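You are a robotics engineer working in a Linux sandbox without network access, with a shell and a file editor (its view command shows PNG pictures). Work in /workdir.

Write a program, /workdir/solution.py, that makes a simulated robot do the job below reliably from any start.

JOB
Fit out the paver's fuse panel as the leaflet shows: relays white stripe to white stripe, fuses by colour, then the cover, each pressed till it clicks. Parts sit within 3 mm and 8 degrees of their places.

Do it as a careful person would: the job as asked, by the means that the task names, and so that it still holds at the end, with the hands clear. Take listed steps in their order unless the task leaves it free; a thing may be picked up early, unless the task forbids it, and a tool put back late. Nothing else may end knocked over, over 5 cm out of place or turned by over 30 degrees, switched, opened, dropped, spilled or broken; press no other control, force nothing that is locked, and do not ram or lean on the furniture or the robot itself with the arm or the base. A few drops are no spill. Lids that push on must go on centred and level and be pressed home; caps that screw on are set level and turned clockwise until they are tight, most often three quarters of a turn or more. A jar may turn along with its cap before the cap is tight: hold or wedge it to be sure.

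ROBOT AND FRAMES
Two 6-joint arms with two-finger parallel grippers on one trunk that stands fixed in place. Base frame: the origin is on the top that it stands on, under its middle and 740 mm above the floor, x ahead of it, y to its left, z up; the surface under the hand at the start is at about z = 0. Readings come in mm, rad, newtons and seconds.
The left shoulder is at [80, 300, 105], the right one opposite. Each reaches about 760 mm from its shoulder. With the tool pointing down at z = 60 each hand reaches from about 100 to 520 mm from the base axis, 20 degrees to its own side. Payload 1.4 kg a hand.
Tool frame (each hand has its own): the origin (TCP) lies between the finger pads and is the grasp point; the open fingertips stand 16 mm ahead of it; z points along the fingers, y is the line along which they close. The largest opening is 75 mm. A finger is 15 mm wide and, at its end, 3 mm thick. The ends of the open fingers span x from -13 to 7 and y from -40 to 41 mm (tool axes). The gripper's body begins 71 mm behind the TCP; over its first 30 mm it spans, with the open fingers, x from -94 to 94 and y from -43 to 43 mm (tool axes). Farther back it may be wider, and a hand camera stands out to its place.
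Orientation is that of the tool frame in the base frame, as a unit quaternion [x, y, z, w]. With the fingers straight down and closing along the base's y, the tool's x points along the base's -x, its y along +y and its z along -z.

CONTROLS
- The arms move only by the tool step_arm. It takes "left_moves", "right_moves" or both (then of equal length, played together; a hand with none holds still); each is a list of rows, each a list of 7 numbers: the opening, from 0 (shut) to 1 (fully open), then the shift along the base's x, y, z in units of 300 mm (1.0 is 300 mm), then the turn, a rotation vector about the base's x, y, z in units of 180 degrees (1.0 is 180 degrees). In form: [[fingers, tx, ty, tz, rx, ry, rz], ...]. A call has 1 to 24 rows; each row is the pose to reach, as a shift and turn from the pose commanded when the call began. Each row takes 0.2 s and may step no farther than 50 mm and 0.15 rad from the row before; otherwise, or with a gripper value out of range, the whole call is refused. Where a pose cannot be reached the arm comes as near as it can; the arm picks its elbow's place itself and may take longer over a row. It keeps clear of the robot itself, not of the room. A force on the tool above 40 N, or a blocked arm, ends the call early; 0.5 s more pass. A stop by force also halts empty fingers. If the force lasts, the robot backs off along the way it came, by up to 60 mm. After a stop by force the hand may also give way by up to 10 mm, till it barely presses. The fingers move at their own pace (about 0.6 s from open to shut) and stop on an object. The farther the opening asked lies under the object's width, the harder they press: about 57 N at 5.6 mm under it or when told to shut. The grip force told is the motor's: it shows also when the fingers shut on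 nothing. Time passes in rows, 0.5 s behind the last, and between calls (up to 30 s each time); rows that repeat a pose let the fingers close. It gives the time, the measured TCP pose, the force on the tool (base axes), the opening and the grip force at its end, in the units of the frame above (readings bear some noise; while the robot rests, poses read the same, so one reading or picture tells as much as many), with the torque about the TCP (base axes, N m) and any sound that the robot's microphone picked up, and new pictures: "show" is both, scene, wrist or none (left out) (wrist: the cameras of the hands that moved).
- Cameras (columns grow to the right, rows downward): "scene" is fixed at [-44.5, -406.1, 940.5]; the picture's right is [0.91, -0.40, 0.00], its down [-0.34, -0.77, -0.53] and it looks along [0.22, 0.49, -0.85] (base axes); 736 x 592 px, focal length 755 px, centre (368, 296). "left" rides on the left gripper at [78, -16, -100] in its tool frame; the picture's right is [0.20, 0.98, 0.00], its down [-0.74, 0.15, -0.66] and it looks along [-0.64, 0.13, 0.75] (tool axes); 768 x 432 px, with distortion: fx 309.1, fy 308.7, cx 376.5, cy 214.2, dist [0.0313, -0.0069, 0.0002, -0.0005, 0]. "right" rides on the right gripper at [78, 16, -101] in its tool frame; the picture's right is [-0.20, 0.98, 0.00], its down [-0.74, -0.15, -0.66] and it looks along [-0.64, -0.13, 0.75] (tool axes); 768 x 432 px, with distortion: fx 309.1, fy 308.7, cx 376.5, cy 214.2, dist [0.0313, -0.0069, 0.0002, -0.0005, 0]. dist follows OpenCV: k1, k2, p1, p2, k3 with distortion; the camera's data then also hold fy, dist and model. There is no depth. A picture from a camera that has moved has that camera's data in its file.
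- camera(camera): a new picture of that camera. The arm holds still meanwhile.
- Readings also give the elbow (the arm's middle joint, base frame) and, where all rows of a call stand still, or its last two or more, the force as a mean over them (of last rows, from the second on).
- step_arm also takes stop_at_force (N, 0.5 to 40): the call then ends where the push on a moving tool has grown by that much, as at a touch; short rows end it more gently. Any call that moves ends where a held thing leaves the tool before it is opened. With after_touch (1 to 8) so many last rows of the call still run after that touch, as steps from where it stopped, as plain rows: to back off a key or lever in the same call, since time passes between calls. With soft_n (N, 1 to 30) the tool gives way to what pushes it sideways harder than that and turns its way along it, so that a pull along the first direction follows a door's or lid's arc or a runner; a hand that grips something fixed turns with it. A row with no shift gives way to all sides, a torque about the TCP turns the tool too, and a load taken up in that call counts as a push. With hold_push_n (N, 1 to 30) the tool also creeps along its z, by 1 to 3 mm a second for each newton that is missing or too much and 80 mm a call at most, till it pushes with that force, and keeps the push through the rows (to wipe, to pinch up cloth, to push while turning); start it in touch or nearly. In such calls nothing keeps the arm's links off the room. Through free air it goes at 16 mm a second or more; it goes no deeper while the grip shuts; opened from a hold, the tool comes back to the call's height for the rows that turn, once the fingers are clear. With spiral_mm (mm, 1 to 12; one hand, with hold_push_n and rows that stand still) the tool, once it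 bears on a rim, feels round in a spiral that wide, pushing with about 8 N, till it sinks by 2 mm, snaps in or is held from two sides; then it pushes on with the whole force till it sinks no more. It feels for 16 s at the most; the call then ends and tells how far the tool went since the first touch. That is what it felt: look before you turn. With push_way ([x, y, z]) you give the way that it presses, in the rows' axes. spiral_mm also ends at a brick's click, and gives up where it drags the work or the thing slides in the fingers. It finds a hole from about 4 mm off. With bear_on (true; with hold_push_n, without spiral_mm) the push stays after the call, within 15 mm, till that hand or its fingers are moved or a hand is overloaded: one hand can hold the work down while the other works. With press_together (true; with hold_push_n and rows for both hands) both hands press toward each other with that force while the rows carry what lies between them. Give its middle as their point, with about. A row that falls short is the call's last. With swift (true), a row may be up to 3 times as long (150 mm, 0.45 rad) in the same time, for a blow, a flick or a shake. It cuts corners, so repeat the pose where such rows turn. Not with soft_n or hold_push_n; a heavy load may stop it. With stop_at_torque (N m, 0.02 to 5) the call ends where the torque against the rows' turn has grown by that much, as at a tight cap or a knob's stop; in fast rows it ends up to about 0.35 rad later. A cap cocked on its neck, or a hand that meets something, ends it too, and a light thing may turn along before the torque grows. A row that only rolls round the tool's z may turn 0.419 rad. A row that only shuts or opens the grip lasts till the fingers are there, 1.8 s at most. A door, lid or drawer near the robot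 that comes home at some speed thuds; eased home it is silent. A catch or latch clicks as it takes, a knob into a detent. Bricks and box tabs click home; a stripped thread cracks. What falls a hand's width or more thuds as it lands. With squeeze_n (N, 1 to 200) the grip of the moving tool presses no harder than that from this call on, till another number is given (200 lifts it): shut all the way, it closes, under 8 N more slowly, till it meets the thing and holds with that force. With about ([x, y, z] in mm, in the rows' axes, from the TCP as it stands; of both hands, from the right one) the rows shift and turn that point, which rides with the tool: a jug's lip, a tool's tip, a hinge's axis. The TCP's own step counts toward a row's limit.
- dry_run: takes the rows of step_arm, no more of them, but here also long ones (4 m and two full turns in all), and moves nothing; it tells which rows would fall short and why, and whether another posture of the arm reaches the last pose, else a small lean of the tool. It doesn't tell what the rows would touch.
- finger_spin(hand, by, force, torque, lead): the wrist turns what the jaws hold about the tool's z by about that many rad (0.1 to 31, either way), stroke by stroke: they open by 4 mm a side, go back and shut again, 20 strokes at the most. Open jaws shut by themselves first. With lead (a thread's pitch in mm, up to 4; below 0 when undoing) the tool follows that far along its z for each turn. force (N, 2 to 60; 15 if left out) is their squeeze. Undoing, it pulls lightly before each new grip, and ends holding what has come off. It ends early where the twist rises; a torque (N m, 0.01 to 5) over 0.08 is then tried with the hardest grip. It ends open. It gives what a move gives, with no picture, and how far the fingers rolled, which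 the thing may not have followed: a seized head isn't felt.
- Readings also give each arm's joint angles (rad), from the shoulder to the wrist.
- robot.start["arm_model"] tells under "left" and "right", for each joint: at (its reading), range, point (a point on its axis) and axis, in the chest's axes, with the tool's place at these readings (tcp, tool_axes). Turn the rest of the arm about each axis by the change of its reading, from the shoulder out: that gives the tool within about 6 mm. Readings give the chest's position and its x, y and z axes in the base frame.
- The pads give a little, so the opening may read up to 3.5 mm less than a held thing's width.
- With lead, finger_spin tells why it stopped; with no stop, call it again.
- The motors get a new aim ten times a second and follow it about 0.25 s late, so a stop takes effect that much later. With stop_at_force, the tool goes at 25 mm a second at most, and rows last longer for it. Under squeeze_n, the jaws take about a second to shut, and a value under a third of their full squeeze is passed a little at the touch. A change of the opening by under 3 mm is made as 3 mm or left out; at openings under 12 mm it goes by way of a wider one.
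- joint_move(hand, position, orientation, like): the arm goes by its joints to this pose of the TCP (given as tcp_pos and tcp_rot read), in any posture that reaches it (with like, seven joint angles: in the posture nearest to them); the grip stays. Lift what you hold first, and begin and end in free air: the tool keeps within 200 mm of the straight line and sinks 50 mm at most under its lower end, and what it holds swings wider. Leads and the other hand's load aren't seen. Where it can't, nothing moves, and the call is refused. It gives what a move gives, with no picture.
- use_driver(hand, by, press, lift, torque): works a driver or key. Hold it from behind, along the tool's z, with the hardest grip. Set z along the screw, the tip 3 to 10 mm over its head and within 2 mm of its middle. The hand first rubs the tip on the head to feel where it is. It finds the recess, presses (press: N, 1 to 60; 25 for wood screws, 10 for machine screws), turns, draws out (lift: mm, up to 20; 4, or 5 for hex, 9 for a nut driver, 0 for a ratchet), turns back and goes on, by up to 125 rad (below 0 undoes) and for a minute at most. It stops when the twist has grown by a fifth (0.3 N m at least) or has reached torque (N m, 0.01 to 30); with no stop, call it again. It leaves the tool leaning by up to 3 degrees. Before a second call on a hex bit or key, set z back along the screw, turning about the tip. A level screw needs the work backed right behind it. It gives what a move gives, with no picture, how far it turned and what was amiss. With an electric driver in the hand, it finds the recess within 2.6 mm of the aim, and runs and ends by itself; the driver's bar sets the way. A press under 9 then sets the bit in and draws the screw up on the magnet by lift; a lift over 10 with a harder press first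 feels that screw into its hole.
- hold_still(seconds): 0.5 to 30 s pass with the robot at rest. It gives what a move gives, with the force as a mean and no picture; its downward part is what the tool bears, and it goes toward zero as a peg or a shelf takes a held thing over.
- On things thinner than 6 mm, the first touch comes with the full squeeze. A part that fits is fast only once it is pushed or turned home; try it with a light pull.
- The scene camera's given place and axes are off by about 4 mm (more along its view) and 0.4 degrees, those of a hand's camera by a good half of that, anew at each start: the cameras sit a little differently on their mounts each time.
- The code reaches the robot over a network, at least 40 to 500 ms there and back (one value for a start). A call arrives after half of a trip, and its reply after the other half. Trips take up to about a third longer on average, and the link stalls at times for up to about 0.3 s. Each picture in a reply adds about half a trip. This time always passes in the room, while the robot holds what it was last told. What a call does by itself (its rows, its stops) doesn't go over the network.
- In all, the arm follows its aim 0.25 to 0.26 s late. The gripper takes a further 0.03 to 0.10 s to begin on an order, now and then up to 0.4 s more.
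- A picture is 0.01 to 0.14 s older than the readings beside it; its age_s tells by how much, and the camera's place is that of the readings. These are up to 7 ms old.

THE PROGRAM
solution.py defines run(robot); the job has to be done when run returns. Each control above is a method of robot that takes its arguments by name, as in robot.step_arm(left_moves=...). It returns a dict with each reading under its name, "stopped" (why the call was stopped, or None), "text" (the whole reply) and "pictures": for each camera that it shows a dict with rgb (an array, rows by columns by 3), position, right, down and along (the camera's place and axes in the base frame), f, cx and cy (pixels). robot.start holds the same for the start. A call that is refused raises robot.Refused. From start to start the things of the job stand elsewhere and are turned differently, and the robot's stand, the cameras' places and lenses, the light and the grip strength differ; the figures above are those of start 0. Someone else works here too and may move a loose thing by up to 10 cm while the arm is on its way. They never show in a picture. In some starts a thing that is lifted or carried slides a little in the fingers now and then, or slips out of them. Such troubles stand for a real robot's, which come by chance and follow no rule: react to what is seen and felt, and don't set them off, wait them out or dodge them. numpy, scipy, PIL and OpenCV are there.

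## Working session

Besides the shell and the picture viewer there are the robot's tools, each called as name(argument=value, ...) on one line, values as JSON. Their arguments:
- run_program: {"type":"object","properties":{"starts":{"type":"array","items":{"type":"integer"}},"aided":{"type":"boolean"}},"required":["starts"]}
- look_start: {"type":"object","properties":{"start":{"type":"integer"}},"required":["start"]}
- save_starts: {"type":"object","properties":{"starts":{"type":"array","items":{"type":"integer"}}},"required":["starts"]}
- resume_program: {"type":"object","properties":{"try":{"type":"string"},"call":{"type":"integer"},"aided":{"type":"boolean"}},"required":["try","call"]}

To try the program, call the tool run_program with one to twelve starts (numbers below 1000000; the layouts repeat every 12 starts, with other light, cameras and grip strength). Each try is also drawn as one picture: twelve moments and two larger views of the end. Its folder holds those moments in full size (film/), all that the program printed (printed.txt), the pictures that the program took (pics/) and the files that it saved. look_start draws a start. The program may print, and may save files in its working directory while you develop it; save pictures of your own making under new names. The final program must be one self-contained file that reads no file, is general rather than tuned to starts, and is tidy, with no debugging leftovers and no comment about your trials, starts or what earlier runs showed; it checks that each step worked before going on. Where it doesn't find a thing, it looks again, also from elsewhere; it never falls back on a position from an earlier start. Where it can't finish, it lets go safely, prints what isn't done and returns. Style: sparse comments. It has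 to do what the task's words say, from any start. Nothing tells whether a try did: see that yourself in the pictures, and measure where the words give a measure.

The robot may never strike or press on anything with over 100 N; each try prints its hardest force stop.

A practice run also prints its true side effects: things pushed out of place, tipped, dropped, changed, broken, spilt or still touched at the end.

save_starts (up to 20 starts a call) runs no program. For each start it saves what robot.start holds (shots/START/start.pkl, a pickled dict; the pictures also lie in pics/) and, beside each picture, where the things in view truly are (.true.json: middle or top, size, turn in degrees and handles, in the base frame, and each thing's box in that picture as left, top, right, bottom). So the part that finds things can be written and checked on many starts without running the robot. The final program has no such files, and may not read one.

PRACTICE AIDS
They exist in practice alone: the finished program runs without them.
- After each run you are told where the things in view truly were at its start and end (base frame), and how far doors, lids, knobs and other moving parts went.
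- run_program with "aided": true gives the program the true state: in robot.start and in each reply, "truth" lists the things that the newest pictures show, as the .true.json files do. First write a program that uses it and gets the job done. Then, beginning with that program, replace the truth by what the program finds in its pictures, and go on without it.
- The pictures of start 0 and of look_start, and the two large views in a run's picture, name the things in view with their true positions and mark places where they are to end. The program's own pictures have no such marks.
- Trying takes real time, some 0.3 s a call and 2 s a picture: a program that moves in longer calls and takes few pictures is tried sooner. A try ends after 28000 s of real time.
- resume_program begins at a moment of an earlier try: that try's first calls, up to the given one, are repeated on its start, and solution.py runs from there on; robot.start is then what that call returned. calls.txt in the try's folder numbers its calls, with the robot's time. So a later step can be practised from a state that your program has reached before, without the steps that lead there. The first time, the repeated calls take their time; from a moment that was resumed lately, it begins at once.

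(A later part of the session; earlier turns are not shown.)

```bash
cd /workdir; for s in 51 52 54 55; do echo "--- $s"; grep -B7 -E "in the way" runs/020_start$s/say.txt | cut -c1-150; done
```

```text
--- 51
[116]   try grey relay [-240.  160.   14.] 0.71
[116]   fit grey relay [-243.97  156.55   13.9 ] [ 0.96 -0.28  0.  ] 2 0.62 0.95 0.30
[116] == grey relay take left 3.51 [-239.  155.   22.] tilt 40 t=249
[120]   way round 304.52 [318. 316. 306.]
[120] recheck grey relay 0.92 [0.71 1.   1.  ] err [-0.8 -0.6 -0.1] tilt 90/90
[122]   down 26 [ 0.4   0.25 -1.37 -0.21 -0.39 -0.02]
[123]   down 13 [-0.35  0.22  0.88  0.38 -0.25  0.28]
grey relay: something is in the way
[125] == grey relay take left 4.92 [-239.  154.   22.] tilt 40 t=265
[129]   way round 301.21 [315. 312. 304.]
[129] recheck grey relay 0.81 [0.7 1.  1. ] err [-1.5 -0.4 -0.1] tilt 90/90
[130]   down 26 [ 0.04  0.09  1.06  0.3  -0.22  0.05]
[131]   down 13 [-0.62 -0.58  1.08  0.25 -0.13  0.06]
grey relay: something is in the way
--
[141] gripped 27.10 27.80
[142]   way round 317.83 [318. 310. 277.]
[142]   way round 317.83 [318. 310. 277.]
[142] measure grey relay 0.72 lean 91 [-10.2   0.2  10.9] 0.64 err [-0.6  0.1 -0.1] tilt 91/90
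[142] == grey relay set_down left 5.25 [-143.  132.   27.] tilt 1 t=292
[146] track grey relay 0.77 lean 89 [-10.3  -0.1  10.4] 0.72 err [-0. -1. -0.] tilt 88/89
[148]   down 16 [ 1.72 -1.25  5.8  -0.58 -1.68 -0.33]
grey relay: something is in the way
--- 52
[109] sight left reach 2.08 [ 0.8  -0.1   0.85  0.    0.23  0.24]
[109]   way round 336.10 [336. 321. 277.]
[109]   way round 336.10 [336. 321. 277.]
[109] measure grey relay 0.87 lean 89 [-9.   0.2  9.4] 0.67 err [-1.  -0.1 -0.4] tilt 88/90
[109] == grey relay set_down left 4.63 [-114. -233.   26.] tilt 1 t=217
[113] track grey relay 0.62 lean 90 [-9.1 -0.   9.8] 0.52 err [-2.2  0.8 -1.2] tilt 91/91
[115]   down 16 [-0.6  -0.52  0.54 -0.12  0.1  -0.06]
grey relay: something is in the way
--
[788]   pivoted [ 5.62 -1.94  2.42 -0.25 -3.78  0.03] 5.10
[790]   way round 396.20 [396. 396. 283.]
[790]   way round 396.32 [396. 396. 283.]
[790] measure green fuse 14.75 lean 54 [-4.8  0.2 13.2] 1.21 err [-0.1  0.4 -1.1] tilt 50/50
[790] == green fuse pivot left 0.60 [ 51. -75.  60.] tilt 12 t=1047
[792] track green fuse 0.10 lean 54 [-4.9  0.1 13.2] 1.11 err [ 0.  -0.8 -1. ] tilt 41/41
[794]   down 12 [ 0.74 -1.23  0.8  -0.21 -0.4  -0.16]
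green fuse: something is in the way
--
[1094] gripped 28.20 28.60
[1095]   way round 356.98 [357. 357. 253.]
[1095]   way round 356.98 [357. 357. 253.]
[1095] measure red fuse 1.14 lean 88 [-3.8  0.4 12. ] 0.92 err [-0.4 -0.3 -0.8] tilt 88/89
[1095] == red fuse set_down right 2.23 [-104.  -55.   18.] tilt 2 t=1487
[1097] track red fuse 0.59 lean 90 [-4.1  0.4 12.3] 0.77 err [ 1.1 -0.3 -1.3] tilt 92/91
[1099]   down 16 [ 0.46 -0.28  0.09 -0.18  0.23 -0.25]
red fuse: something is in the way
[1102] == red fuse set_down right 2.29 [-135.  -75.   18.] tilt 1 t=1502
[1104] track red fuse 0.62 lean 88 [-3.7  0.4 12.2] 0.79 err [ 0.4  0.2 -2.2] tilt 89/89
[1105]   down 16 [-0.13  0.    0.79  0.55 -0.31 -0.1 ]
red fuse: something is in the way
[1108] == red fuse set_down right 2.29 [-103. -138.   18.] tilt 2 t=1513
[1110] sight right reach 1.97 [ 0.75 -0.51 -0.77 -0.17 -0.33 -0.02]
[1110] track red fuse 0.45 lean 87 [-3.9  0.2 11.8] 0.82 err [ 0.2  0.2 -1.3] tilt 89/91
[1111]   down 16 [ 0.11  0.58  1.33  0.17 -0.53 -0.12]
red fuse: something is in the way
--- 54
[460] sight right reach 1.38 [ 0.39  1.01 -1.   -0.08 -0.2  -0.28]
[460]   way round 310.34 [310. 252. 242.]
[460]   way round 310.34 [310. 252. 242.]
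[460] measure grey relay 1.08 lean -46 [5.8 0.  4.4] 0.74 err [ 0.7  0.9 -0.2] tilt 90/89
[460] == grey relay set_down right 2.67 [-193.  -23.   39.] tilt 46 t=698
[464] track grey relay 0.34 lean -46 [6.  0.1 4.7] 0.90 err [-1.1 -0.3 -1.9] tilt 0/1
[465]   down 16 [-1.11 -1.3   1.35  0.23 -0.5   0.01]
grey relay: something is in the way
--- 55
[151]   way round 318.61 [347. 334. 319.]
[151] recheck brown relay 29.23 [0.73 1.   1.  ] err [ 1.3  1.6 -0.1] tilt 90/90
[151] == brown relay take right 4.33 [-187.   26.   25.] tilt 40 t=316
[153]   way round 292.82 [305. 303. 293.]
[153] recheck brown relay 0.48 [0.7 1.  1. ] err [ 1.5  1.3 -0.1] tilt 90/90
[156]   down 26 [ 0.75 -0.37 -3.03 -0.5  -0.02  0.01]
[157]   down 13 [-0.43  0.52  1.34 -0.07 -0.13 -0.04]
brown relay: something is in the way
```

```bash
cd /workdir; cat exp/show.py exp/calls.py exp/lib.py exp/util.py exp/y2.py | head -150
```

```text
exec(open('/workdir/exp/v5.py').read())
def logview(log,i):
    d=log[i]; c=[c for c in d['pics'] if c!='scene'][0]; p=d['pics'][c]
    v=View(dict(p,rgb=cv2.imdecode(p['rgb'],1)[:,:,::-1])); v.cam=c; v.pose=d['notes'].get('pose'); v.i=i; v.width=d.get(c+'_width'); v.q=d['notes'].get('q')
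    return v
SH={'fuse':FUSE,'relay':RELAY,'cover':COVER}
if sys.argv[0].endswith('show.py'):
    n,st=sys.argv[1].split(':'); log=loadlog(int(n),st); ims=[];lab=[]
    for a in sys.argv[2:]:
        full=a.endswith('f'); i=int(a.rstrip('f'))
        while not log[i]['pics']: i+=1
        v=logview(log,i); fit=log[i]['notes'].get('fit')
        if full: ims.append(cv2.resize(v.rgb[:,:,::-1],(640,360)))
        elif fit and v.pose is not None:
            s=SH[fit[0].split()[-1]]; ims.append(draw(v,s,fit[1],130 if s is not COVER else 420,2 if s is not COVER else 260/420))
        else: ims.append(cv2.resize(v.rgb[130:300,290:460,::-1],(260,260)))
        lab.append(i)
    sheet(ims,2 if full else 5,'v/a.png',1,lab)
import sys; sys.path.insert(0,'/workdir/exp')
from util import *
np.set_printoptions(precision=1,suppress=True,linewidth=170)
n,st=sys.argv[1].split(':'); log=loadlog(int(n),st)
for a in sys.argv[2:]:
    full=a.endswith('t'); a=a.rstrip('t'); lo,hi=(map(int,a.split('-')) if '-' in a else (int(a),int(a)))
    for i in range(lo,hi+1):
        d=log[i]; name,kw=d['call']; h=kw.get('hand') or ('left' if 'left_moves' in kw else 'right')
        if name=='step_arm' or name=='joint_move':
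            rows=kw.get(h+'_moves',[[0]])
            print(i,h[0],name[:4],len(rows),'%.0f'%(rows[-1][0]*75),{k:v for k,v in kw.items() if k in('squeeze_n',)},'t%.1f'%d['time_s'],np.array(d[h+'_tcp_pos']),'q',np.degrees(d[h+'_joint angles'])[[0,1,3,4,5,6]].round(),'F',np.array(d[h+'_force']),'w',d[h+'_width'],d[h+'_finger_force'],d.get('heard') or '',d.get('stopped') or '')
        else: print(i,name)
        if full: print('    ',[l for l in d.get('text','').split('\n') if not l.startswith(('left_','right_','chest','time_s'))])
import sys,time,glob; sys.path.insert(0,'/workdir/exp')
from util import *
for f in sorted(glob.glob('/workdir/src/*.py')): exec(compile(open(f).read(),f,'exec'))
np.set_printoptions(precision=2,suppress=True,linewidth=170)
def say(*a): print(*['%.2f' % x if isinstance(x, float) else x for x in a])
def note(**k): pass
import pickle,cv2,numpy as np,glob
def loadlog(n,start='*'):
    f=glob.glob(f'/workdir/runs/{n:03d}_start{start}/log.pkl')[0]
    return pickle.load(open(f,'rb'))
def pics(log,cam=None):
    out=[]
    for i,d in enumerate(log):
        for c,p in d['pics'].items():
            if cam and c!=cam: continue
            q=dict(p); q['bgr']=cv2.imdecode(p['rgb'],1); q['rgb']=q['bgr'][:,:,::-1]; q['i']=i; q['cam']=c; out.append(q)
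    return out
def sheet(ims,cols,fn,scale=1,labels=None):
    ims=[cv2.resize(i,None,fx=scale,fy=scale,interpolation=cv2.INTER_CUBIC if scale>1 else cv2.INTER_AREA) if scale!=1 else i.copy() for i in ims]
    h=max(i.shape[0] for i in ims); w=max(i.shape[1] for i in ims)
    rows=(len(ims)+cols-1)//cols
    S=np.zeros((rows*h,cols*w,3),np.uint8)
    for k,i in enumerate(ims):
        i=np.ascontiguousarray(i)
        if i.ndim==2: i=cv2.cvtColor(i,cv2.COLOR_GRAY2BGR)
        if labels is not None: cv2.putText(i,str(labels[k]),(4,14),0,.5,(0,255,255),1)
        S[k//cols*h:k//cols*h+i.shape[0],k%cols*w:k%cols*w+i.shape[1]]=i
    cv2.imwrite(fn,S)
exec(open('/workdir/exp/lib.py').read())
KNOWN={0:shift(330,150),4:shift(330,150),6:shift(330,150),1:shift(330,50),2:shift(330,50),7:shift(330,50),8:shift(330,50),9:shift(330,0),10:shift(330,-50),11:shift(330,-50),3:frame(rz(-45),(410,155,0)),5:frame(rz(45),(410,-155,0))}
def records(n,st):
    log=loadlog(n,st); W=KNOWN[st%12]; out=[]
    for i,d in enumerate(log):
        N=d['notes']
        if 'hand' in N and 'fit' in N:
            name,pose=N['fit']; shape={'fuse':FUSE,'relay':RELAY,'cover':COVER}[name.split()[-1]]
            c=apply(pose,(0,0,shape.bottom/2))
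            ts=[t for t in d.get('truth') or [] if t['name'].endswith(name)]
            if not ts: continue
            t=min(ts,key=lambda t:norm(apply(inv(W),t['centre'])-c))
            H=inv(N['hand'])
            out.append(dict(i=i,name=name,shape=shape,est=H@pose,before=N['before'],c=apply(H@inv(W),t['centre']),eye=(H@N['pose'])[:3,3],hand=N['hand'],t=t))
    return out
if sys.argv[0].endswith('y2.py'):
  for st in (36,37,38,39,40,42,43,44,45,46,47):
    for r in records(19,st):
        m=(0,0,r['shape'].bottom/2); ray=unit(r['c']-r['eye']); side=unit(np.cross((0,1,0),ray))
        e=apply(r['est'],m)-r['c']; b=apply(r['before'],m)-r['c']
        head=r['c']-r['est'][:3,:3]@m
        kind='pivot' if abs(lean(r['before'])-10)<.01 else ''
        print(st,r['i'],r['name'][:6].ljust(6),'lean %4.0f->%4.0f'%(lean(r['before']),lean(r['est'])),'true head',head.round(1),'est depth %5.1f side %4.1f | prior depth %5.1f side %5.1f'%(e@ray,e@side,b@ray,b@side),kind)
```

```bash
cd /workdir; python exp/calls.py 20:52 1096-1112 792-796 113-117; python exp/calls.py 20:51 120-125 146-150; python exp/calls.py 20:54 464-467;  python exp/calls.py 20:55 155-159
```

```text
1096 dry_run
1097 r step 23 0 {} t1494.2 [224.9  91.1  68.7] q [ 59.  33.  76.  72.  84. 100.] F [-5.1 -9.9 -2.7] w 28.2 54.9  
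1098 r step 5 0 {} t1496.2 [226.5  93.2  40.8] q [ 60.  35.  79.  67.  86. 100.] F [ 1.2 -1.   2.6] w 28.2 54.8  
1099 r step 2 0 {} t1497.4 [224.8  91.3  37.3] q [ 60.  35.  79.  67.  86. 100.] F [-2.1 -5.6  1.6] w 28.2 54.9  
1100 r step 3 0 {} t1498.8 [225.2  92.2  36.9] q [ 60.  35.  80.  67.  86. 100.] F [ 4.2  5.4 12. ] w 28.2 55.1  
1101 r step 4 0 {'squeeze_n': 200} t1500.4 [225.2  92.2  36.9] q [ 60.  35.  80.  66.  86. 100.] F [ 5.6  4.6 11.5] w 28.2 54.8  
1102 r step 6 0 {} t1502.4 [226.7  89.9  74.2] q [59. 35. 72. 76. 86. 99.] F [-0.3  0.7 -4.2] w 28.2 54.8  
1103 dry_run
1104 r step 14 0 {} t1506.7 [190.3  67.2  68.4] q [66. 38. 67. 76. 87. 24.] F [ -4.9 -10.7  -2.3] w 28.2 55.1  
1105 r step 5 0 {} t1508.7 [194.7  69.9  38.5] q [66. 40. 71. 71. 86. 24.] F [-0.3 -1.2  2.9] w 28.2 54.8  
1106 r step 3 0 {} t1510.1 [195.   70.5  36.7] q [66. 40. 71. 70. 86. 24.] F [ 0.9  3.8 10.8] w 28.2 55.0  
1107 r step 4 0 {'squeeze_n': 200} t1511.6 [195.   70.5  36.7] q [66. 40. 71. 70. 86. 24.] F [ 1.2  4.3 10.4] w 28.2 55.7  
1108 r step 6 0 {} t1513.5 [196.2  70.1  79.4] q [65. 40. 62. 80. 86. 23.] F [-1.3 -2.  -3.6] w 28.2 55.3  
1109 dry_run
1110 r step 13 0 {} t1517.5 [226.9   9.4  59.9] q [55. 28. 85. 69. 85. 41.] F [5.8 7.5 0. ] w 28.2 55.4  
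1111 r step 4 0 {} t1519.3 [226.4   8.7  37.8] q [55. 29. 89. 65. 85. 41.] F [-1.3  0.   3.2] w 28.2 55.0  
1112 r step 3 0 {} t1520.6 [226.9   9.5  36.6] q [54. 29. 89. 64. 85. 41.] F [ 2.2  3.6 13. ] w 28.2 55.2  
792 l step 15 0 {} t1052.1 [382.4  65.8 111.2] q [35. 24. 78. 66. 97. 39.] F [-6.7  6.1 -2.9] w 28.2 50.8  
793 l step 6 0 {} t1054.1 [385.4  68.9  79.7] q [34. 24. 84. 59. 97. 39.] F [ 0.6 -0.9  3.9] w 28.2 50.8  
794 l step 2 0 {} t1055.1 [382.   70.6  74.7] q [34. 24. 85. 58. 97. 39.] F [ 1.  -1.2  3.2] w 28.2 50.2  
795 l step 3 0 {} t1056.2 [385.9  68.7  68.3] q [34. 25. 86. 57. 97. 40.] F [ 0.3 -0.4  2.9] w 28.2 51.6  
796 l step 4 0 {'squeeze_n': 200} t1057.6 [386.1  68.7  68.1] q [34. 25. 86. 56. 97. 40.] F [-0.2 -0.2  2.7] w 28.2 50.6  
113 l step 11 0 {} t226.4 [204.8 -82.5  76.9] q [ 75.  35.  70.  74.  91. -58.] F [-3.  10.6 -3.8] w 26.9 55.2  
114 l step 6 0 {} t228.5 [208.3 -82.6  46.6] q [ 74.  35.  76.  67.  89. -58.] F [-1.4  0.6  2.5] w 26.9 55.1  
115 l step 2 0 {} t229.4 [208.5 -81.9  43.6] q [ 74.  36.  76.  67.  89. -58.] F [-2.2  3.7  3.2] w 26.9 55.5  
116 l step 3 0 {} t230.6 [208.7 -82.2  43.2] q [ 74.  36.  76.  66.  90. -57.] F [-0.5 -8.5 12.6] w 26.9 54.5  
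117 l step 4 0 {'squeeze_n': 200} t232.0 [208.8 -82.1  43.2] q [ 74.  36.  76.  66.  90. -57.] F [ 1.2 -8.6 12.6] w 26.9 55.1  
120 l step 19 45 {} t258.2 [353.  432.8  72.1] q [ -1.  32.  94.  77. 126. -56.] F [-1.8  1.8  2.8] w 45.1 0.1  
121 l step 4 45 {} t259.8 [352.8 433.1  53.7] q [ -1.  33.  96.  73. 126. -56.] F [0.6 0.2 3.1] w 45.1 0.0  
122 l step 2 45 {} t260.9 [353.4 432.3  50. ] q [ -1.  33.  96.  73. 125. -56.] F [-1.3  0.4  2.5] w 45.1 0.1  
123 l step 3 45 {} t262.2 [353.  432.7  39.9] q [ -1.  34.  98.  70. 126. -56.] F [0.4 1.4 3.2] w 45.1 0.0  
124 l step 3 45 {} t263.4 [352.9 433.5  32.5] q [ -1.  35.  98.  69. 126. -56.] F [1.  0.4 6.5] w 45.1 0.2  
125 l step 6 45 {} t265.3 [354.1 433.7  76. ] q [ -1.  31.  94.  78. 126. -56.] F [-0.7  2.  -3.8] w 45.1 0.1  
146 l step 23 0 {} t301.4 [402.2 349.2  69.1] q [-14.  18.  96.  67.  92.  87.] F [-8.5 -0.5 -2.7] w 27.1 58.5  
147 l step 5 0 {} t303.3 [400.  349.2  45.6] q [-16.  20. 100.  62.  89.  86.] F [-0.2  0.5  7.1] w 27.1 58.5  
148 l step 2 0 {} t304.4 [402.8 347.5  44.8] q [-16.  20. 100.  61.  88.  85.] F [0.2 0.6 9.9] w 27.1 59.0  
149 l step 4 0 {} t305.9 [402.8 346.7  44.2] q [-16.  19. 100.  61.  88.  85.] F [ 2.9  4.2 15.5] w 27.1 58.5  
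150 l step 4 0 {'squeeze_n': 200} t307.3 [403.  346.7  44.2] q [-16.  19. 101.  61.  88.  86.] F [ 3.   3.8 15.7] w 27.1 58.4  
464 r step 4 0 {} t707.4 [135.2 129.2  85.5] q [60. 41. 76. 70. 45. 79.] F [-0.6  0.6  2.5] w 27.2 52.1  
465 r step 5 0 {} t709.5 [135.  129.3  55.9] q [60. 43. 80. 65. 45. 79.] F [-0.2  1.1  2.1] w 27.2 52.3  
466 r step 3 0 {} t710.8 [135.4 130.4  49.3] q [60. 44. 80. 63. 45. 79.] F [0.  0.6 4.6] w 27.2 51.9  
467 r step 4 0 {'squeeze_n': 200} t712.4 [135.5 130.5  49.6] q [60. 44. 80. 63. 44. 79.] F [-0.4 -1.   4.8] w 27.2 52.4  
155 r step 2 45 {} t322.8 [133.3  80.3  57.4] q [ 57.  26. 105.  47.  48.  86.] F [-5.3 -6.9 -0.6] w 45.2 0.0  
156 r step 2 45 {} t323.9 [135.2  81.3  57.6] q [ 57.  26. 105.  47.  49.  87.] F [ 0.  -0.9 -2.4] w 45.2 0.0  
157 r step 3 45 {} t325.1 [133.6  82.   48.4] q [ 58.  26. 107.  45.  48.  87.] F [ 1.7 -1.2  3.6] w 45.2 0.2  
158 r step 3 45 {} t326.5 [135.5  80.7  45. ] q [ 57.  27. 108.  43.  48.  87.] F [ 0.9 -0.3  9.6] w 45.2 0.2  
159 r step 6 45 {} t328.4 [137.4  80.8  86.3] q [ 57.  23. 103.  52.  48.  87.] F [ 0.   1.9 -4.4] w 45.2 0.0  
```

```bash
cd /workdir; for s in 48 49 50 51 52 53 54 55 56 57 58 59; do echo "--- $s"; grep -E "\] (bar|leaflet|found|views) " runs/020_start$s/say.txt | cut -c1-420; done
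```

```text
--- 48
[100] views 29 uncovered 54 of 824
[100] leaflet [ 109.13 -161.06    0.  ] -6.13 [0.96 0.75 0.58]
[100] bar pale [-114.95 -175.12   18.  ] -0.01 [0.85 0.99 0.91]
[100] bar dark [-89.23 287.71  36.  ] 97.56 [0.64 0.61 0.73]
[100] found [('gre', 'err [-0.1 -0.  -0.1] tilt 90/90'), ('bro', 'err [-0.1 -0.7 -0.1] tilt 90/90'), ('gre', 'err [-0.6 -0.  -0.1] tilt 90/90'), ('ora', 'err [ 0.5 -0.1  0.1] tilt 90/89'), ('yel', 'err [-0.8  0.2  0.1] tilt 90/89'), ('gre', 'err [-0.6 -0.2  0.1] tilt 90/89'), ('blu', 'err [-0.6 -0.1 -0.4] tilt 0/0'), ('gre', 'err [-0.7  0.3  0.1] tilt 90/89'), ('red', 'err [-0.1 -0.2  0.1] tilt 90/89'), ('cov', 'err 
--- 49
[98] views 29 uncovered 52 of 888
[98] leaflet [151.52 -39.44   0.  ] 5.87 [0.78 0.44 0.36]
[98] bar pale [-115.4  -174.84   18.  ] 0.08 [0.86 1.   0.5 ]
[98] bar dark [ 56.84 341.68  36.  ] 147.95 [0.75 0.49 0.76]
[98] found [('gre', 'err [ 0.7  0.3 -0.1] tilt 90/90'), ('bro', 'err [ 1.2  0.8 -0.1] tilt 90/90'), ('gre', 'err [ 0.6  1.  -0.1] tilt 90/90'), ('ora', 'err [0.4 0.1 0.1] tilt 90/89'), ('yel', 'err [-0.  -0.2  0.1] tilt 90/89'), ('gre', 'err [-0.6  0.3  0.1] tilt 90/89'), ('blu', 'err [ 0.3 -0.3  0.1] tilt 90/89'), ('gre', 'err [0.8 0.6 0.1] tilt 90/89'), ('red', 'err [ 0.5 -0.3  0.1] tilt 90/89'), ('cov', 'err [-0.2
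--- 50
[88] views 28 uncovered 62 of 888
[88] leaflet [114.13 -45.93   0.  ] -20.62 [0.61 0.89 0.56]
[88] bar pale [-114.81 -175.43   18.  ] -0.36 [0.63 0.87 0.67]
[88] bar dark [ 63.81 259.65  36.  ] 61.79 [0.84 0.81 0.69]
[88] found [('gre', 'err [-0.3  0.2 -0.1] tilt 90/90'), ('bro', 'err [ 0.2  0.  -0.1] tilt 90/90'), ('gre', 'err [-0.2  0.5 -1.3] tilt 89/90'), ('ora', 'err [ 0.1 -0.6 -1. ] tilt 1/0'), ('yel', 'err [ 0.2 -0.   0.1] tilt 90/89'), ('gre', 'err [0.5 0.3 0.1] tilt 90/89'), ('blu', 'err [ 0.7 -0.2  0.1] tilt 90/89'), ('gre', 'err [-1.1 -0.7  0.1] tilt 90/89'), ('red', 'err [-0.3 -1.1  0.1] tilt 90/89'), ('cov', 'err [ 0.
[214] views 58 uncovered 58 of 872
--- 51
[96] views 24 uncovered 72 of 746
[96] leaflet [141.89 -12.84   0.  ] 1.12 [0.96 0.52 0.5 ]
[96] bar pale [-115.11 -175.14   18.  ] 0.12 [0.88 1.   0.72]
[96] bar dark [ 45.88 266.95  36.  ] 88.76 [0.71 0.66 0.64]
[96] found [('gre', 'err [-0.8 -0.2 -0.1] tilt 90/90'), ('bro', 'err [-0.1 -0.6 -0.1] tilt 90/90'), ('gre', False), ('ora', 'err [ 0.7 -1.3  0.1] tilt 90/89'), ('yel', 'err [ 0.7 -1.   0.1] tilt 90/89'), ('gre', 'err [-0.1 -0.3  0.1] tilt 90/89'), ('blu', 'err [-0.1 -0.6  0.1] tilt 90/89'), ('gre', 'err [-0.5 -0.5  0.1] tilt 90/89'), ('red', 'err [ 0.7 -0.6  0.1] tilt 90/89'), ('cov', 'err [ 1.3 -1.   0. ] tilt 0/0')
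[301] views 57 uncovered 62 of 747
--- 52
[88] views 26 uncovered 60 of 826
[88] leaflet [ 123.41 -112.71    0.  ] 12.64 [1.03 0.35 0.52]
[88] bar pale [-514.71   95.23   18.  ] 82.75 [0.13 1.   1.  ]
[88] bar dark [-42.78 293.47  36.  ] 114.67 [0.78 0.63 0.88]
[88] found [('gre', 'err [-0.2 -0.1 -0.1] tilt 90/90'), ('bro', 'err [-0.5 -0.3 -0.1] tilt 90/90'), ('gre', 'err [-0.2 -0.  -0.1] tilt 90/90'), ('ora', 'err [-0.6 -0.2  0.1] tilt 90/89'), ('yel', 'err [-0.  -0.3  0.1] tilt 90/89'), ('gre', 'err [-0.2 -0.4  0.1] tilt 90/89'), ('blu', 'err [0.1 0.7 0.1] tilt 90/89'), ('gre', 'err [ 0.   0.5 -0. ] tilt 1/0'), ('red', 'err [0.  1.1 0.1] tilt 90/89'), ('cov', 'err [0.2 1.
--- 53
[102] views 25 uncovered 56 of 751
[102] leaflet [106.01 -67.92   0.  ] -3.81 [1.01 0.57 0.39]
[102] bar pale [-114.86 -174.4    18.  ] 0.07 [0.81 0.95 0.67]
[102] bar dark [128.29 295.82  36.  ] 17.36 [0.84 0.4  0.51]
[102] found [('gre', 'err [-0.2  0.9 -0.1] tilt 90/90'), ('bro', 'err [ 0.1  0.6 -0.1] tilt 90/90'), ('gre', 'err [ 0.3  0.3 -0.1] tilt 90/90'), ('ora', 'err [0.1 0.5 0.1] tilt 90/89'), ('yel', 'err [0.3 0.  0.1] tilt 90/89'), ('gre', 'err [ 0.1 -0.4  0.1] tilt 90/89'), ('blu', 'err [0.6 1.2 0.1] tilt 90/89'), ('gre', 'err [-0.  -0.1  0.1] tilt 90/89'), ('red', 'err [0.6 1.3 0.1] tilt 90/89'), ('cov', 'err [0.3 2.4 0
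--- 54
[90] views 27 uncovered 66 of 829
[90] leaflet [ 97.53 -87.14   0.  ] -4.17 [0.73 0.69 0.49]
[90] bar pale [-115.11 -174.83   18.  ] 0.11 [0.89 1.   0.69]
[90] bar dark [ 63.14 292.05  36.  ] 104.23 [0.74 0.65 1.  ]
[90] found [('gre', 'err [-0.6  0.1 -0.1] tilt 90/90'), ('bro', 'err [ 0.3 -0.2 -0.1] tilt 90/90'), ('gre', 'err [-0.5  0.4 -0.1] tilt 90/90'), ('ora', 'err [-0.1  0.3  0.1] tilt 90/89'), ('yel', 'err [-0.5 -0.2  0.1] tilt 90/89'), ('gre', 'err [0.3 0.  0.1] tilt 90/89'), ('blu', 'err [-0.  -0.4 -0.9] tilt 90/90'), ('gre', 'err [ 0.3 -0.5  0.1] tilt 90/89'), ('red', 'err [ 0.  -0.   0.1] tilt 90/89'), ('cov', 'err [ 
[1008] bar dark [117.61 263.5   36.  ] 104.26 [1.01 0.3  0.5 ]
--- 55
[86] views 27 uncovered 65 of 928
[86] leaflet [124.72   8.56   0.  ] -0.66 [0.94 0.43 0.41]
[86] bar pale [-114.81 -174.95   18.  ] -0.21 [0.86 0.99 0.5 ]
[86] bar dark [ -9.5  333.06  36.  ] 39.76 [0.76 0.64 0.59]
[86] found [('gre', 'err [-0.5  0.7 -0.1] tilt 90/90'), ('bro', 'err [ 0.7  0.3 -0.1] tilt 90/90'), ('gre', 'err [-0.7  0.5 -0.1] tilt 90/90'), ('ora', 'unseen'), ('yel', 'err [-0.2  0.3  0.2] tilt 103/103'), ('gre', 'err [0.3 0.  0.1] tilt 90/89'), ('blu', 'err [-1.1  0.4 -0.9] tilt 90/79'), ('gre', 'err [-0.2  0.2  0.1] tilt 90/89'), ('red', 'err [-0.6  0.8  0.1] tilt 90/89'), ('cov', 'err [-1.5  0.1  0. ] tilt 0/0
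--- 56
[90] views 28 uncovered 68 of 877
[90] leaflet [113.99 -26.55   0.  ] -3.41 [0.85 0.63 0.48]
[90] bar pale [-114.88 -175.04   18.  ] -0.01 [0.86 0.97 0.76]
[90] bar dark [-89.49 305.73  36.  ] 52.35 [0.87 0.6  0.57]
[90] found [('gre', 'err [ 0.3 -0.5 -0.1] tilt 90/90'), ('bro', 'err [-0.  -0.1 -0.1] tilt 90/90'), ('gre', 'err [ 0.2 -0.1 -0.1] tilt 90/90'), ('ora', 'err [0.6 0.3 0.1] tilt 90/89'), ('yel', 'err [ 0.6 -0.1  0.1] tilt 90/89'), ('gre', 'err [-0.1 -0.1  0.1] tilt 90/89'), ('blu', 'err [ 0.4 -0.   0.1] tilt 90/89'), ('gre', 'err [-0.2  0.6 -0.2] tilt 103/105'), ('red', 'err [ 0.3 -0.8  0.1] tilt 90/89'), ('cov', 'err 
--- 57
[84] views 26 uncovered 67 of 876
[84] leaflet [ 99.9  -91.08   0.  ] 3.50 [0.81 0.47 0.54]
[84] bar pale [-115.14 -174.51   18.  ] 0.11 [0.82 0.97 0.53]
[84] bar dark [123.06 309.31  36.  ] -3.05 [0.84 0.81 0.59]
[84] found [('gre', 'err [ 0.6  0.3 -0.1] tilt 90/90'), ('bro', 'err [ 0.3 -0.1 -0.1] tilt 90/90'), ('gre', 'err [-0.2  1.  -0.1] tilt 90/90'), ('ora', 'err [-0.2  0.3 -0.2] tilt 102/102'), ('yel', 'err [-0.  -0.3  0.1] tilt 90/89'), ('gre', 'err [-0.   0.7  0.1] tilt 90/89'), ('blu', 'err [-0.5 -1.8  0.1] tilt 90/89'), ('gre', 'err [-0.6  0.1  0.1] tilt 90/89'), ('red', 'err [ 0.1 -0.3  0.1] tilt 90/89'), ('cov', 'e
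--- 58
[88] views 27 uncovered 50 of 854
[88] leaflet [135.46 -71.11   0.  ] -5.95 [0.85 0.84 0.46]
[88] bar pale [-114.2  -174.83   18.  ] 0.49 [0.73 1.   0.54]
[88] bar dark [ 69.53 320.02  36.  ] 86.09 [0.79 0.61 0.78]
[88] found [('gre', 'err [-0.  -0.1 -0.1] tilt 90/90'), ('bro', 'err [-0.2  0.2 -0.1] tilt 90/90'), ('gre', 'err [-0.5  1.1 -0.1] tilt 90/90'), ('ora', 'err [-0.7  0.4  0.1] tilt 90/89'), ('yel', 'err [0.  0.4 0.1] tilt 90/89'), ('gre', 'err [-0.4 -0.   0.1] tilt 90/89'), ('blu', 'err [ 1.1 -1.   0.1] tilt 90/89'), ('gre', 'err [-0.8 -0.2  0.1] tilt 90/89'), ('red', 'err [ 0.  -0.2  0.1] tilt 90/89'), ('cov', 'err [0
--- 59
[100] views 29 uncovered 59 of 884
[100] leaflet [ 98.18 -98.78   0.  ] -10.09 [0.93 0.78 0.34]
[100] bar pale [-115.02 -174.95   18.  ] -0.14 [0.89 0.94 0.82]
[100] bar dark [-70.6  285.57  36.  ] 86.81 [0.76 0.64 0.69]
[100] found [('gre', 'err [-0.3 -0.9 -0.1] tilt 90/90'), ('bro', 'err [-0.3  0.8 -0.1] tilt 90/90'), ('gre', 'err [ 0.4 -0.2 -0.1] tilt 90/90'), ('ora', 'err [ 0.1 -0.3  0.1] tilt 90/89'), ('yel', 'err [-0.2 -0.9  0.1] tilt 90/89'), ('gre', 'err [-0.  -0.1  0.1] tilt 90/89'), ('blu', 'err [ 0.3 -0.7  0.1] tilt 90/89'), ('gre', 'err [-0.1 -0.   0.8] tilt 1/0'), ('red', 'err [0.  1.2 0.1] tilt 90/89'), ('cov', 'err [ 0
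```

View /workdir/runs/020_start52/film.png

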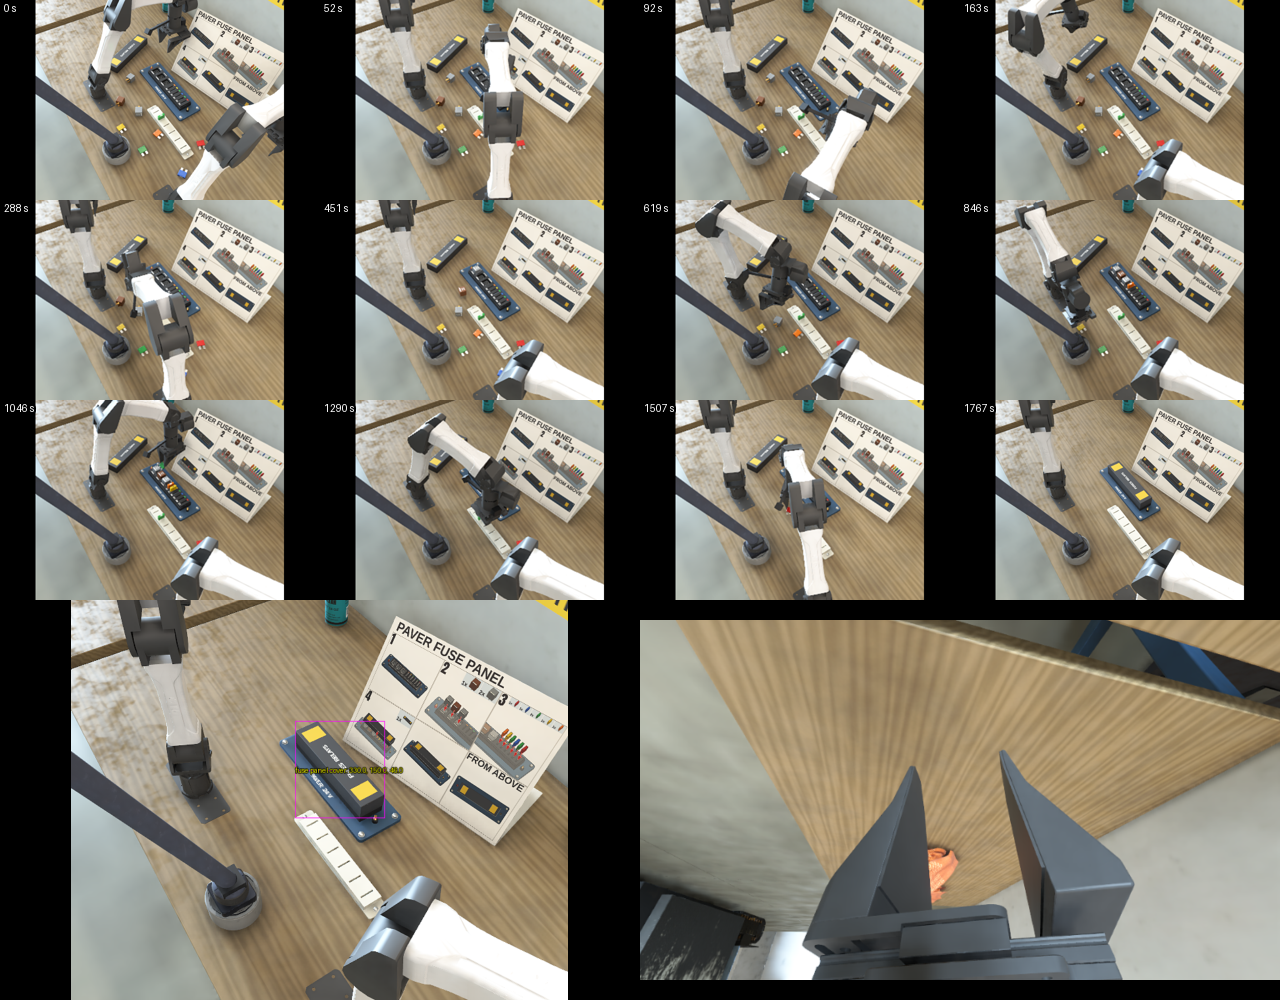

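```bash
cd /workdir; awk '/^\[3[1-9][0-9]\]|^\[4[0-1][0-9]\]|^[a-z]/' runs/020_start52/say.txt | cut -c1-130 | sed -n 1,110p
```

```text
grey relay: something is in the way
[313]   down 13 [ 0.7  -0.34 -0.5  -0.26  0.08 -0.04]
[315]   down 0 [-0.71  0.17 -0.67 -0.08  0.26 -0.01]
[316] gripped 27.20 27.80
[318] sight left reach 0.78 [ 0.46 -0.19  0.1  -0.03 -0.04  0.02]
[318]   way round 387.45 [387. 326. 312.]
[318]   way round 391.88 [392. 335. 324.]
[318] measure brown relay 0.89 lean 1 [-0.9  0.4  0.7] 0.99 err [-0.4  0.2 -1. ] tilt 1/0
[318] == brown relay insert left 0.67 [ 0. 58. 55.] tilt 1 t=472
[320] track brown relay 0.46 lean 1 [-0.7  0.4  0.9] 0.98 err [ 0.1  0.9 -0.2] tilt 0/2
[323]   down 28.00 [-0.64  0.83 -1.86 -0.    0.29  0.03]
[324]   down 15.00 [-0.86  0.88 -0.65 -0.08  0.2   0.03]
[325] track brown relay 0.24 lean 1 [-0.7  0.4  1. ] 0.93 err [ 0.3  0.8 -0.8] tilt 0/2
[327]   down 12.50 [-0.38 -0.08 -0.29 -0.07 -0.1   0.16]
[329]   push 5 [-0.1   1.26  7.87  0.07 -0.19  0.34] None
[330]   push 10 [-0.49  1.88  7.34  0.18 -0.08  0.31] None
[331]   push 15 [-1.07  1.24  6.93  0.36 -0.01  0.14] None
[332]   push 19 [-3.12  2.    4.71  0.38  0.48  0.17] None
[333]   push 23 [-3.6   3.03  2.1   0.59  0.92  0.26] None
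[334]   push 27 [-2.77  2.75  1.99  0.53  0.78  0.23] None
[335]   push 31 [-3.48  2.2   1.23  0.66  0.89  0.04] None
[336] inserted False 7.87 [-0.61 -0.7   8.12 -0.02 -0.21  0.03]
[338]   down 15.00 [-0.84 -0.22  0.38  0.05  0.04  0.22]
[339] track brown relay 0.32 lean 1 [-0.   0.2 -0.3] 0.89 err [ 1.2 -1.   0.4] tilt 0/2
[344]   down 12.50 [ 0.08  0.02  0.74  0.27 -0.03  0.01]
[346]   push 5 [ 0.45  0.83  9.35  0.15 -0.07  0.28] None
[347]   push 10 [-0.11 -0.45  8.85  0.23 -0.06 -0.04] None
[348]   push 15 [-0.57  0.83  8.    0.27  0.12  0.12] None
[349]   push 19 [-1.91  1.47  6.42  0.45  0.32  0.09] None
[350]   push 23 [-2.9   2.55  3.44  0.57  1.01  0.22] None
[351]   push 27 [-2.58  3.11  2.92  0.6   1.02  0.3 ] None
[352]   push 31 [-2.49  3.1   2.47  0.67  0.89  0.27] None
[353] inserted False 9.35 [-0.39 -1.16  9.45 -0.04 -0.27  0.04]
[355]   down 15.00 [-0.24 -0.33  1.17 -0.02 -0.08  0.07]
[356] track brown relay 0.30 lean 1 [ 0.1  0.2 -0.2] 0.92 err [ 0.8 -0.9 -0.1] tilt 0/2
[358]   down 12.50 [-0.58 -0.12 -0.33 -0.04  0.06  0.08]
[360]   push 5 [-0.04  1.37 10.27  0.15  0.04  0.22] None
[361]   push 10 [-0.36  0.3   9.78  0.25 -0.01 -0.05] None
[362]   push 15 [-1.    0.77  9.37  0.36  0.1  -0.06] None
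[363] inserted False 10.27 [-0.61  1.59 10.88  0.05 -0.    0.01]
[366]   down 15.00 [ 0.9   0.11  1.11 -0.17 -0.09  0.29]
[367] track brown relay 0.24 lean 2 [-0.5  0.3  0.5] 0.94 err [ 1.  -0.3  0.1] tilt 1/2
[371]   down 12.50 [-0.25 -0.32 -0.71 -0.06  0.28  0.13]
[373]   push 5 [-0.52  0.34  8.45  0.19 -0.1   0.04] None
[374]   push 10 [-0.26  1.64  7.91  0.29 -0.08  0.11] None
[375]   push 15 [-0.45  1.82  7.26  0.44  0.04  0.1 ] None
[376]   push 19 [-2.48  1.62  4.88  0.5   0.44 -0.05] None
[377]   push 23 [-2.99  3.02  2.82  0.7   0.86  0.12] None
[378]   push 27 [-3.04  2.32  2.3   0.72  0.84 -0.01] None
[379]   push 31 [-3.28  2.35  1.7   0.79  0.9   0.01] None
[380] inserted False 8.45 [-0.08 -0.62  8.65  0.1  -0.22  0.23]
brown relay: it will not go in
[383] == brown relay insert left 2.21 [ 0. 59. 54.] tilt 2 t=553
[385] track brown relay 0.41 lean 1 [-0.   0.2 -0.5] 0.93 err [ 0.9 -1.1  0.8] tilt 1/3
[387]   down 28.00 [-0.89  0.84 -0.1   0.11  0.04 -0.01]
[389]   down 15.00 [-0.52 -1.5  -0.49  0.08  0.15 -0.03]
[390] track brown relay 0.28 lean 1 [-0.   0.2 -0.3] 0.89 err [ 1.2 -0.5  0. ] tilt 0/2
[394]   down 12.50 [-0.08 -0.24 -0.85  0.3   0.01 -0.14]
[396]   push 5 [ 0.9  -0.83  6.86  0.01 -0.11 -0.04] None
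[397]   push 10 [ 0.53 -0.54  4.94  0.08 -0.04 -0.11] None
[398]   push 15 [0.62 1.08 3.22 0.23 0.03 0.08] None
[399]   push 19 [-1.57  0.54  0.36  0.33  0.26 -0.24] None
[400]   push 23 [-2.63  0.71 -5.17  0.4   0.76 -0.13] snap
[401] inserted True 6.86 [ 0.95 -1.31  0.34 -0.21 -0.35 -0.15]
[403] == grey relay take left 4.70 [-176.  -43.   24.] tilt 0 t=578
[407]   way round 365.79 [366. 358. 346.]
[407] recheck grey relay 0.89 [0.7 1.  1. ] err [ 0.6 -0.2 -0.1] tilt 90/90
[408]   down 26 [-0.46 -1.06 -0.25 -0.08  0.15  0.28]
[409]   down 13 [ 0.44 -0.39 -0.31  0.02  0.04  0.27]
[410]   down 0 [-0.62 -0.42 -0.51  0.28 -0.04 -0.18]
[411] gripped 27.20 27.80
[412]   way round 338.39 [338. 324. 315.]
[412]   way round 338.39 [338. 324. 315.]
[412] measure grey relay 0.70 lean 91 [-9.2 -0.2  9.7] 0.66 err [-0.7  0.6  0.3] tilt 91/90
[412] == grey relay set_down left 4.69 [-196.  -77.   25.] tilt 1 t=594
[416] track grey relay 0.97 lean 89 [-9.2 -0.1  9.1] 0.62 err [-1.2 -0.1 -0. ] tilt 88/89
[417]   down 16 [-0.77 -0.44 -0.46  0.54 -0.02  0.05]
[418]   down 4 [-0.44 -0.66 -0.7   0.21 -0.04  0.1 ]
yellow fuse: the left arm would come too near the robot
green fuse: something is in the way
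green fuse: it will not go in
red fuse: something is in the way
red fuse: something is in the way
red fuse: something is in the way
```

```bash
cd /workdir; grep -l spiral exp/*.py | head
```

```text
(no output)
```

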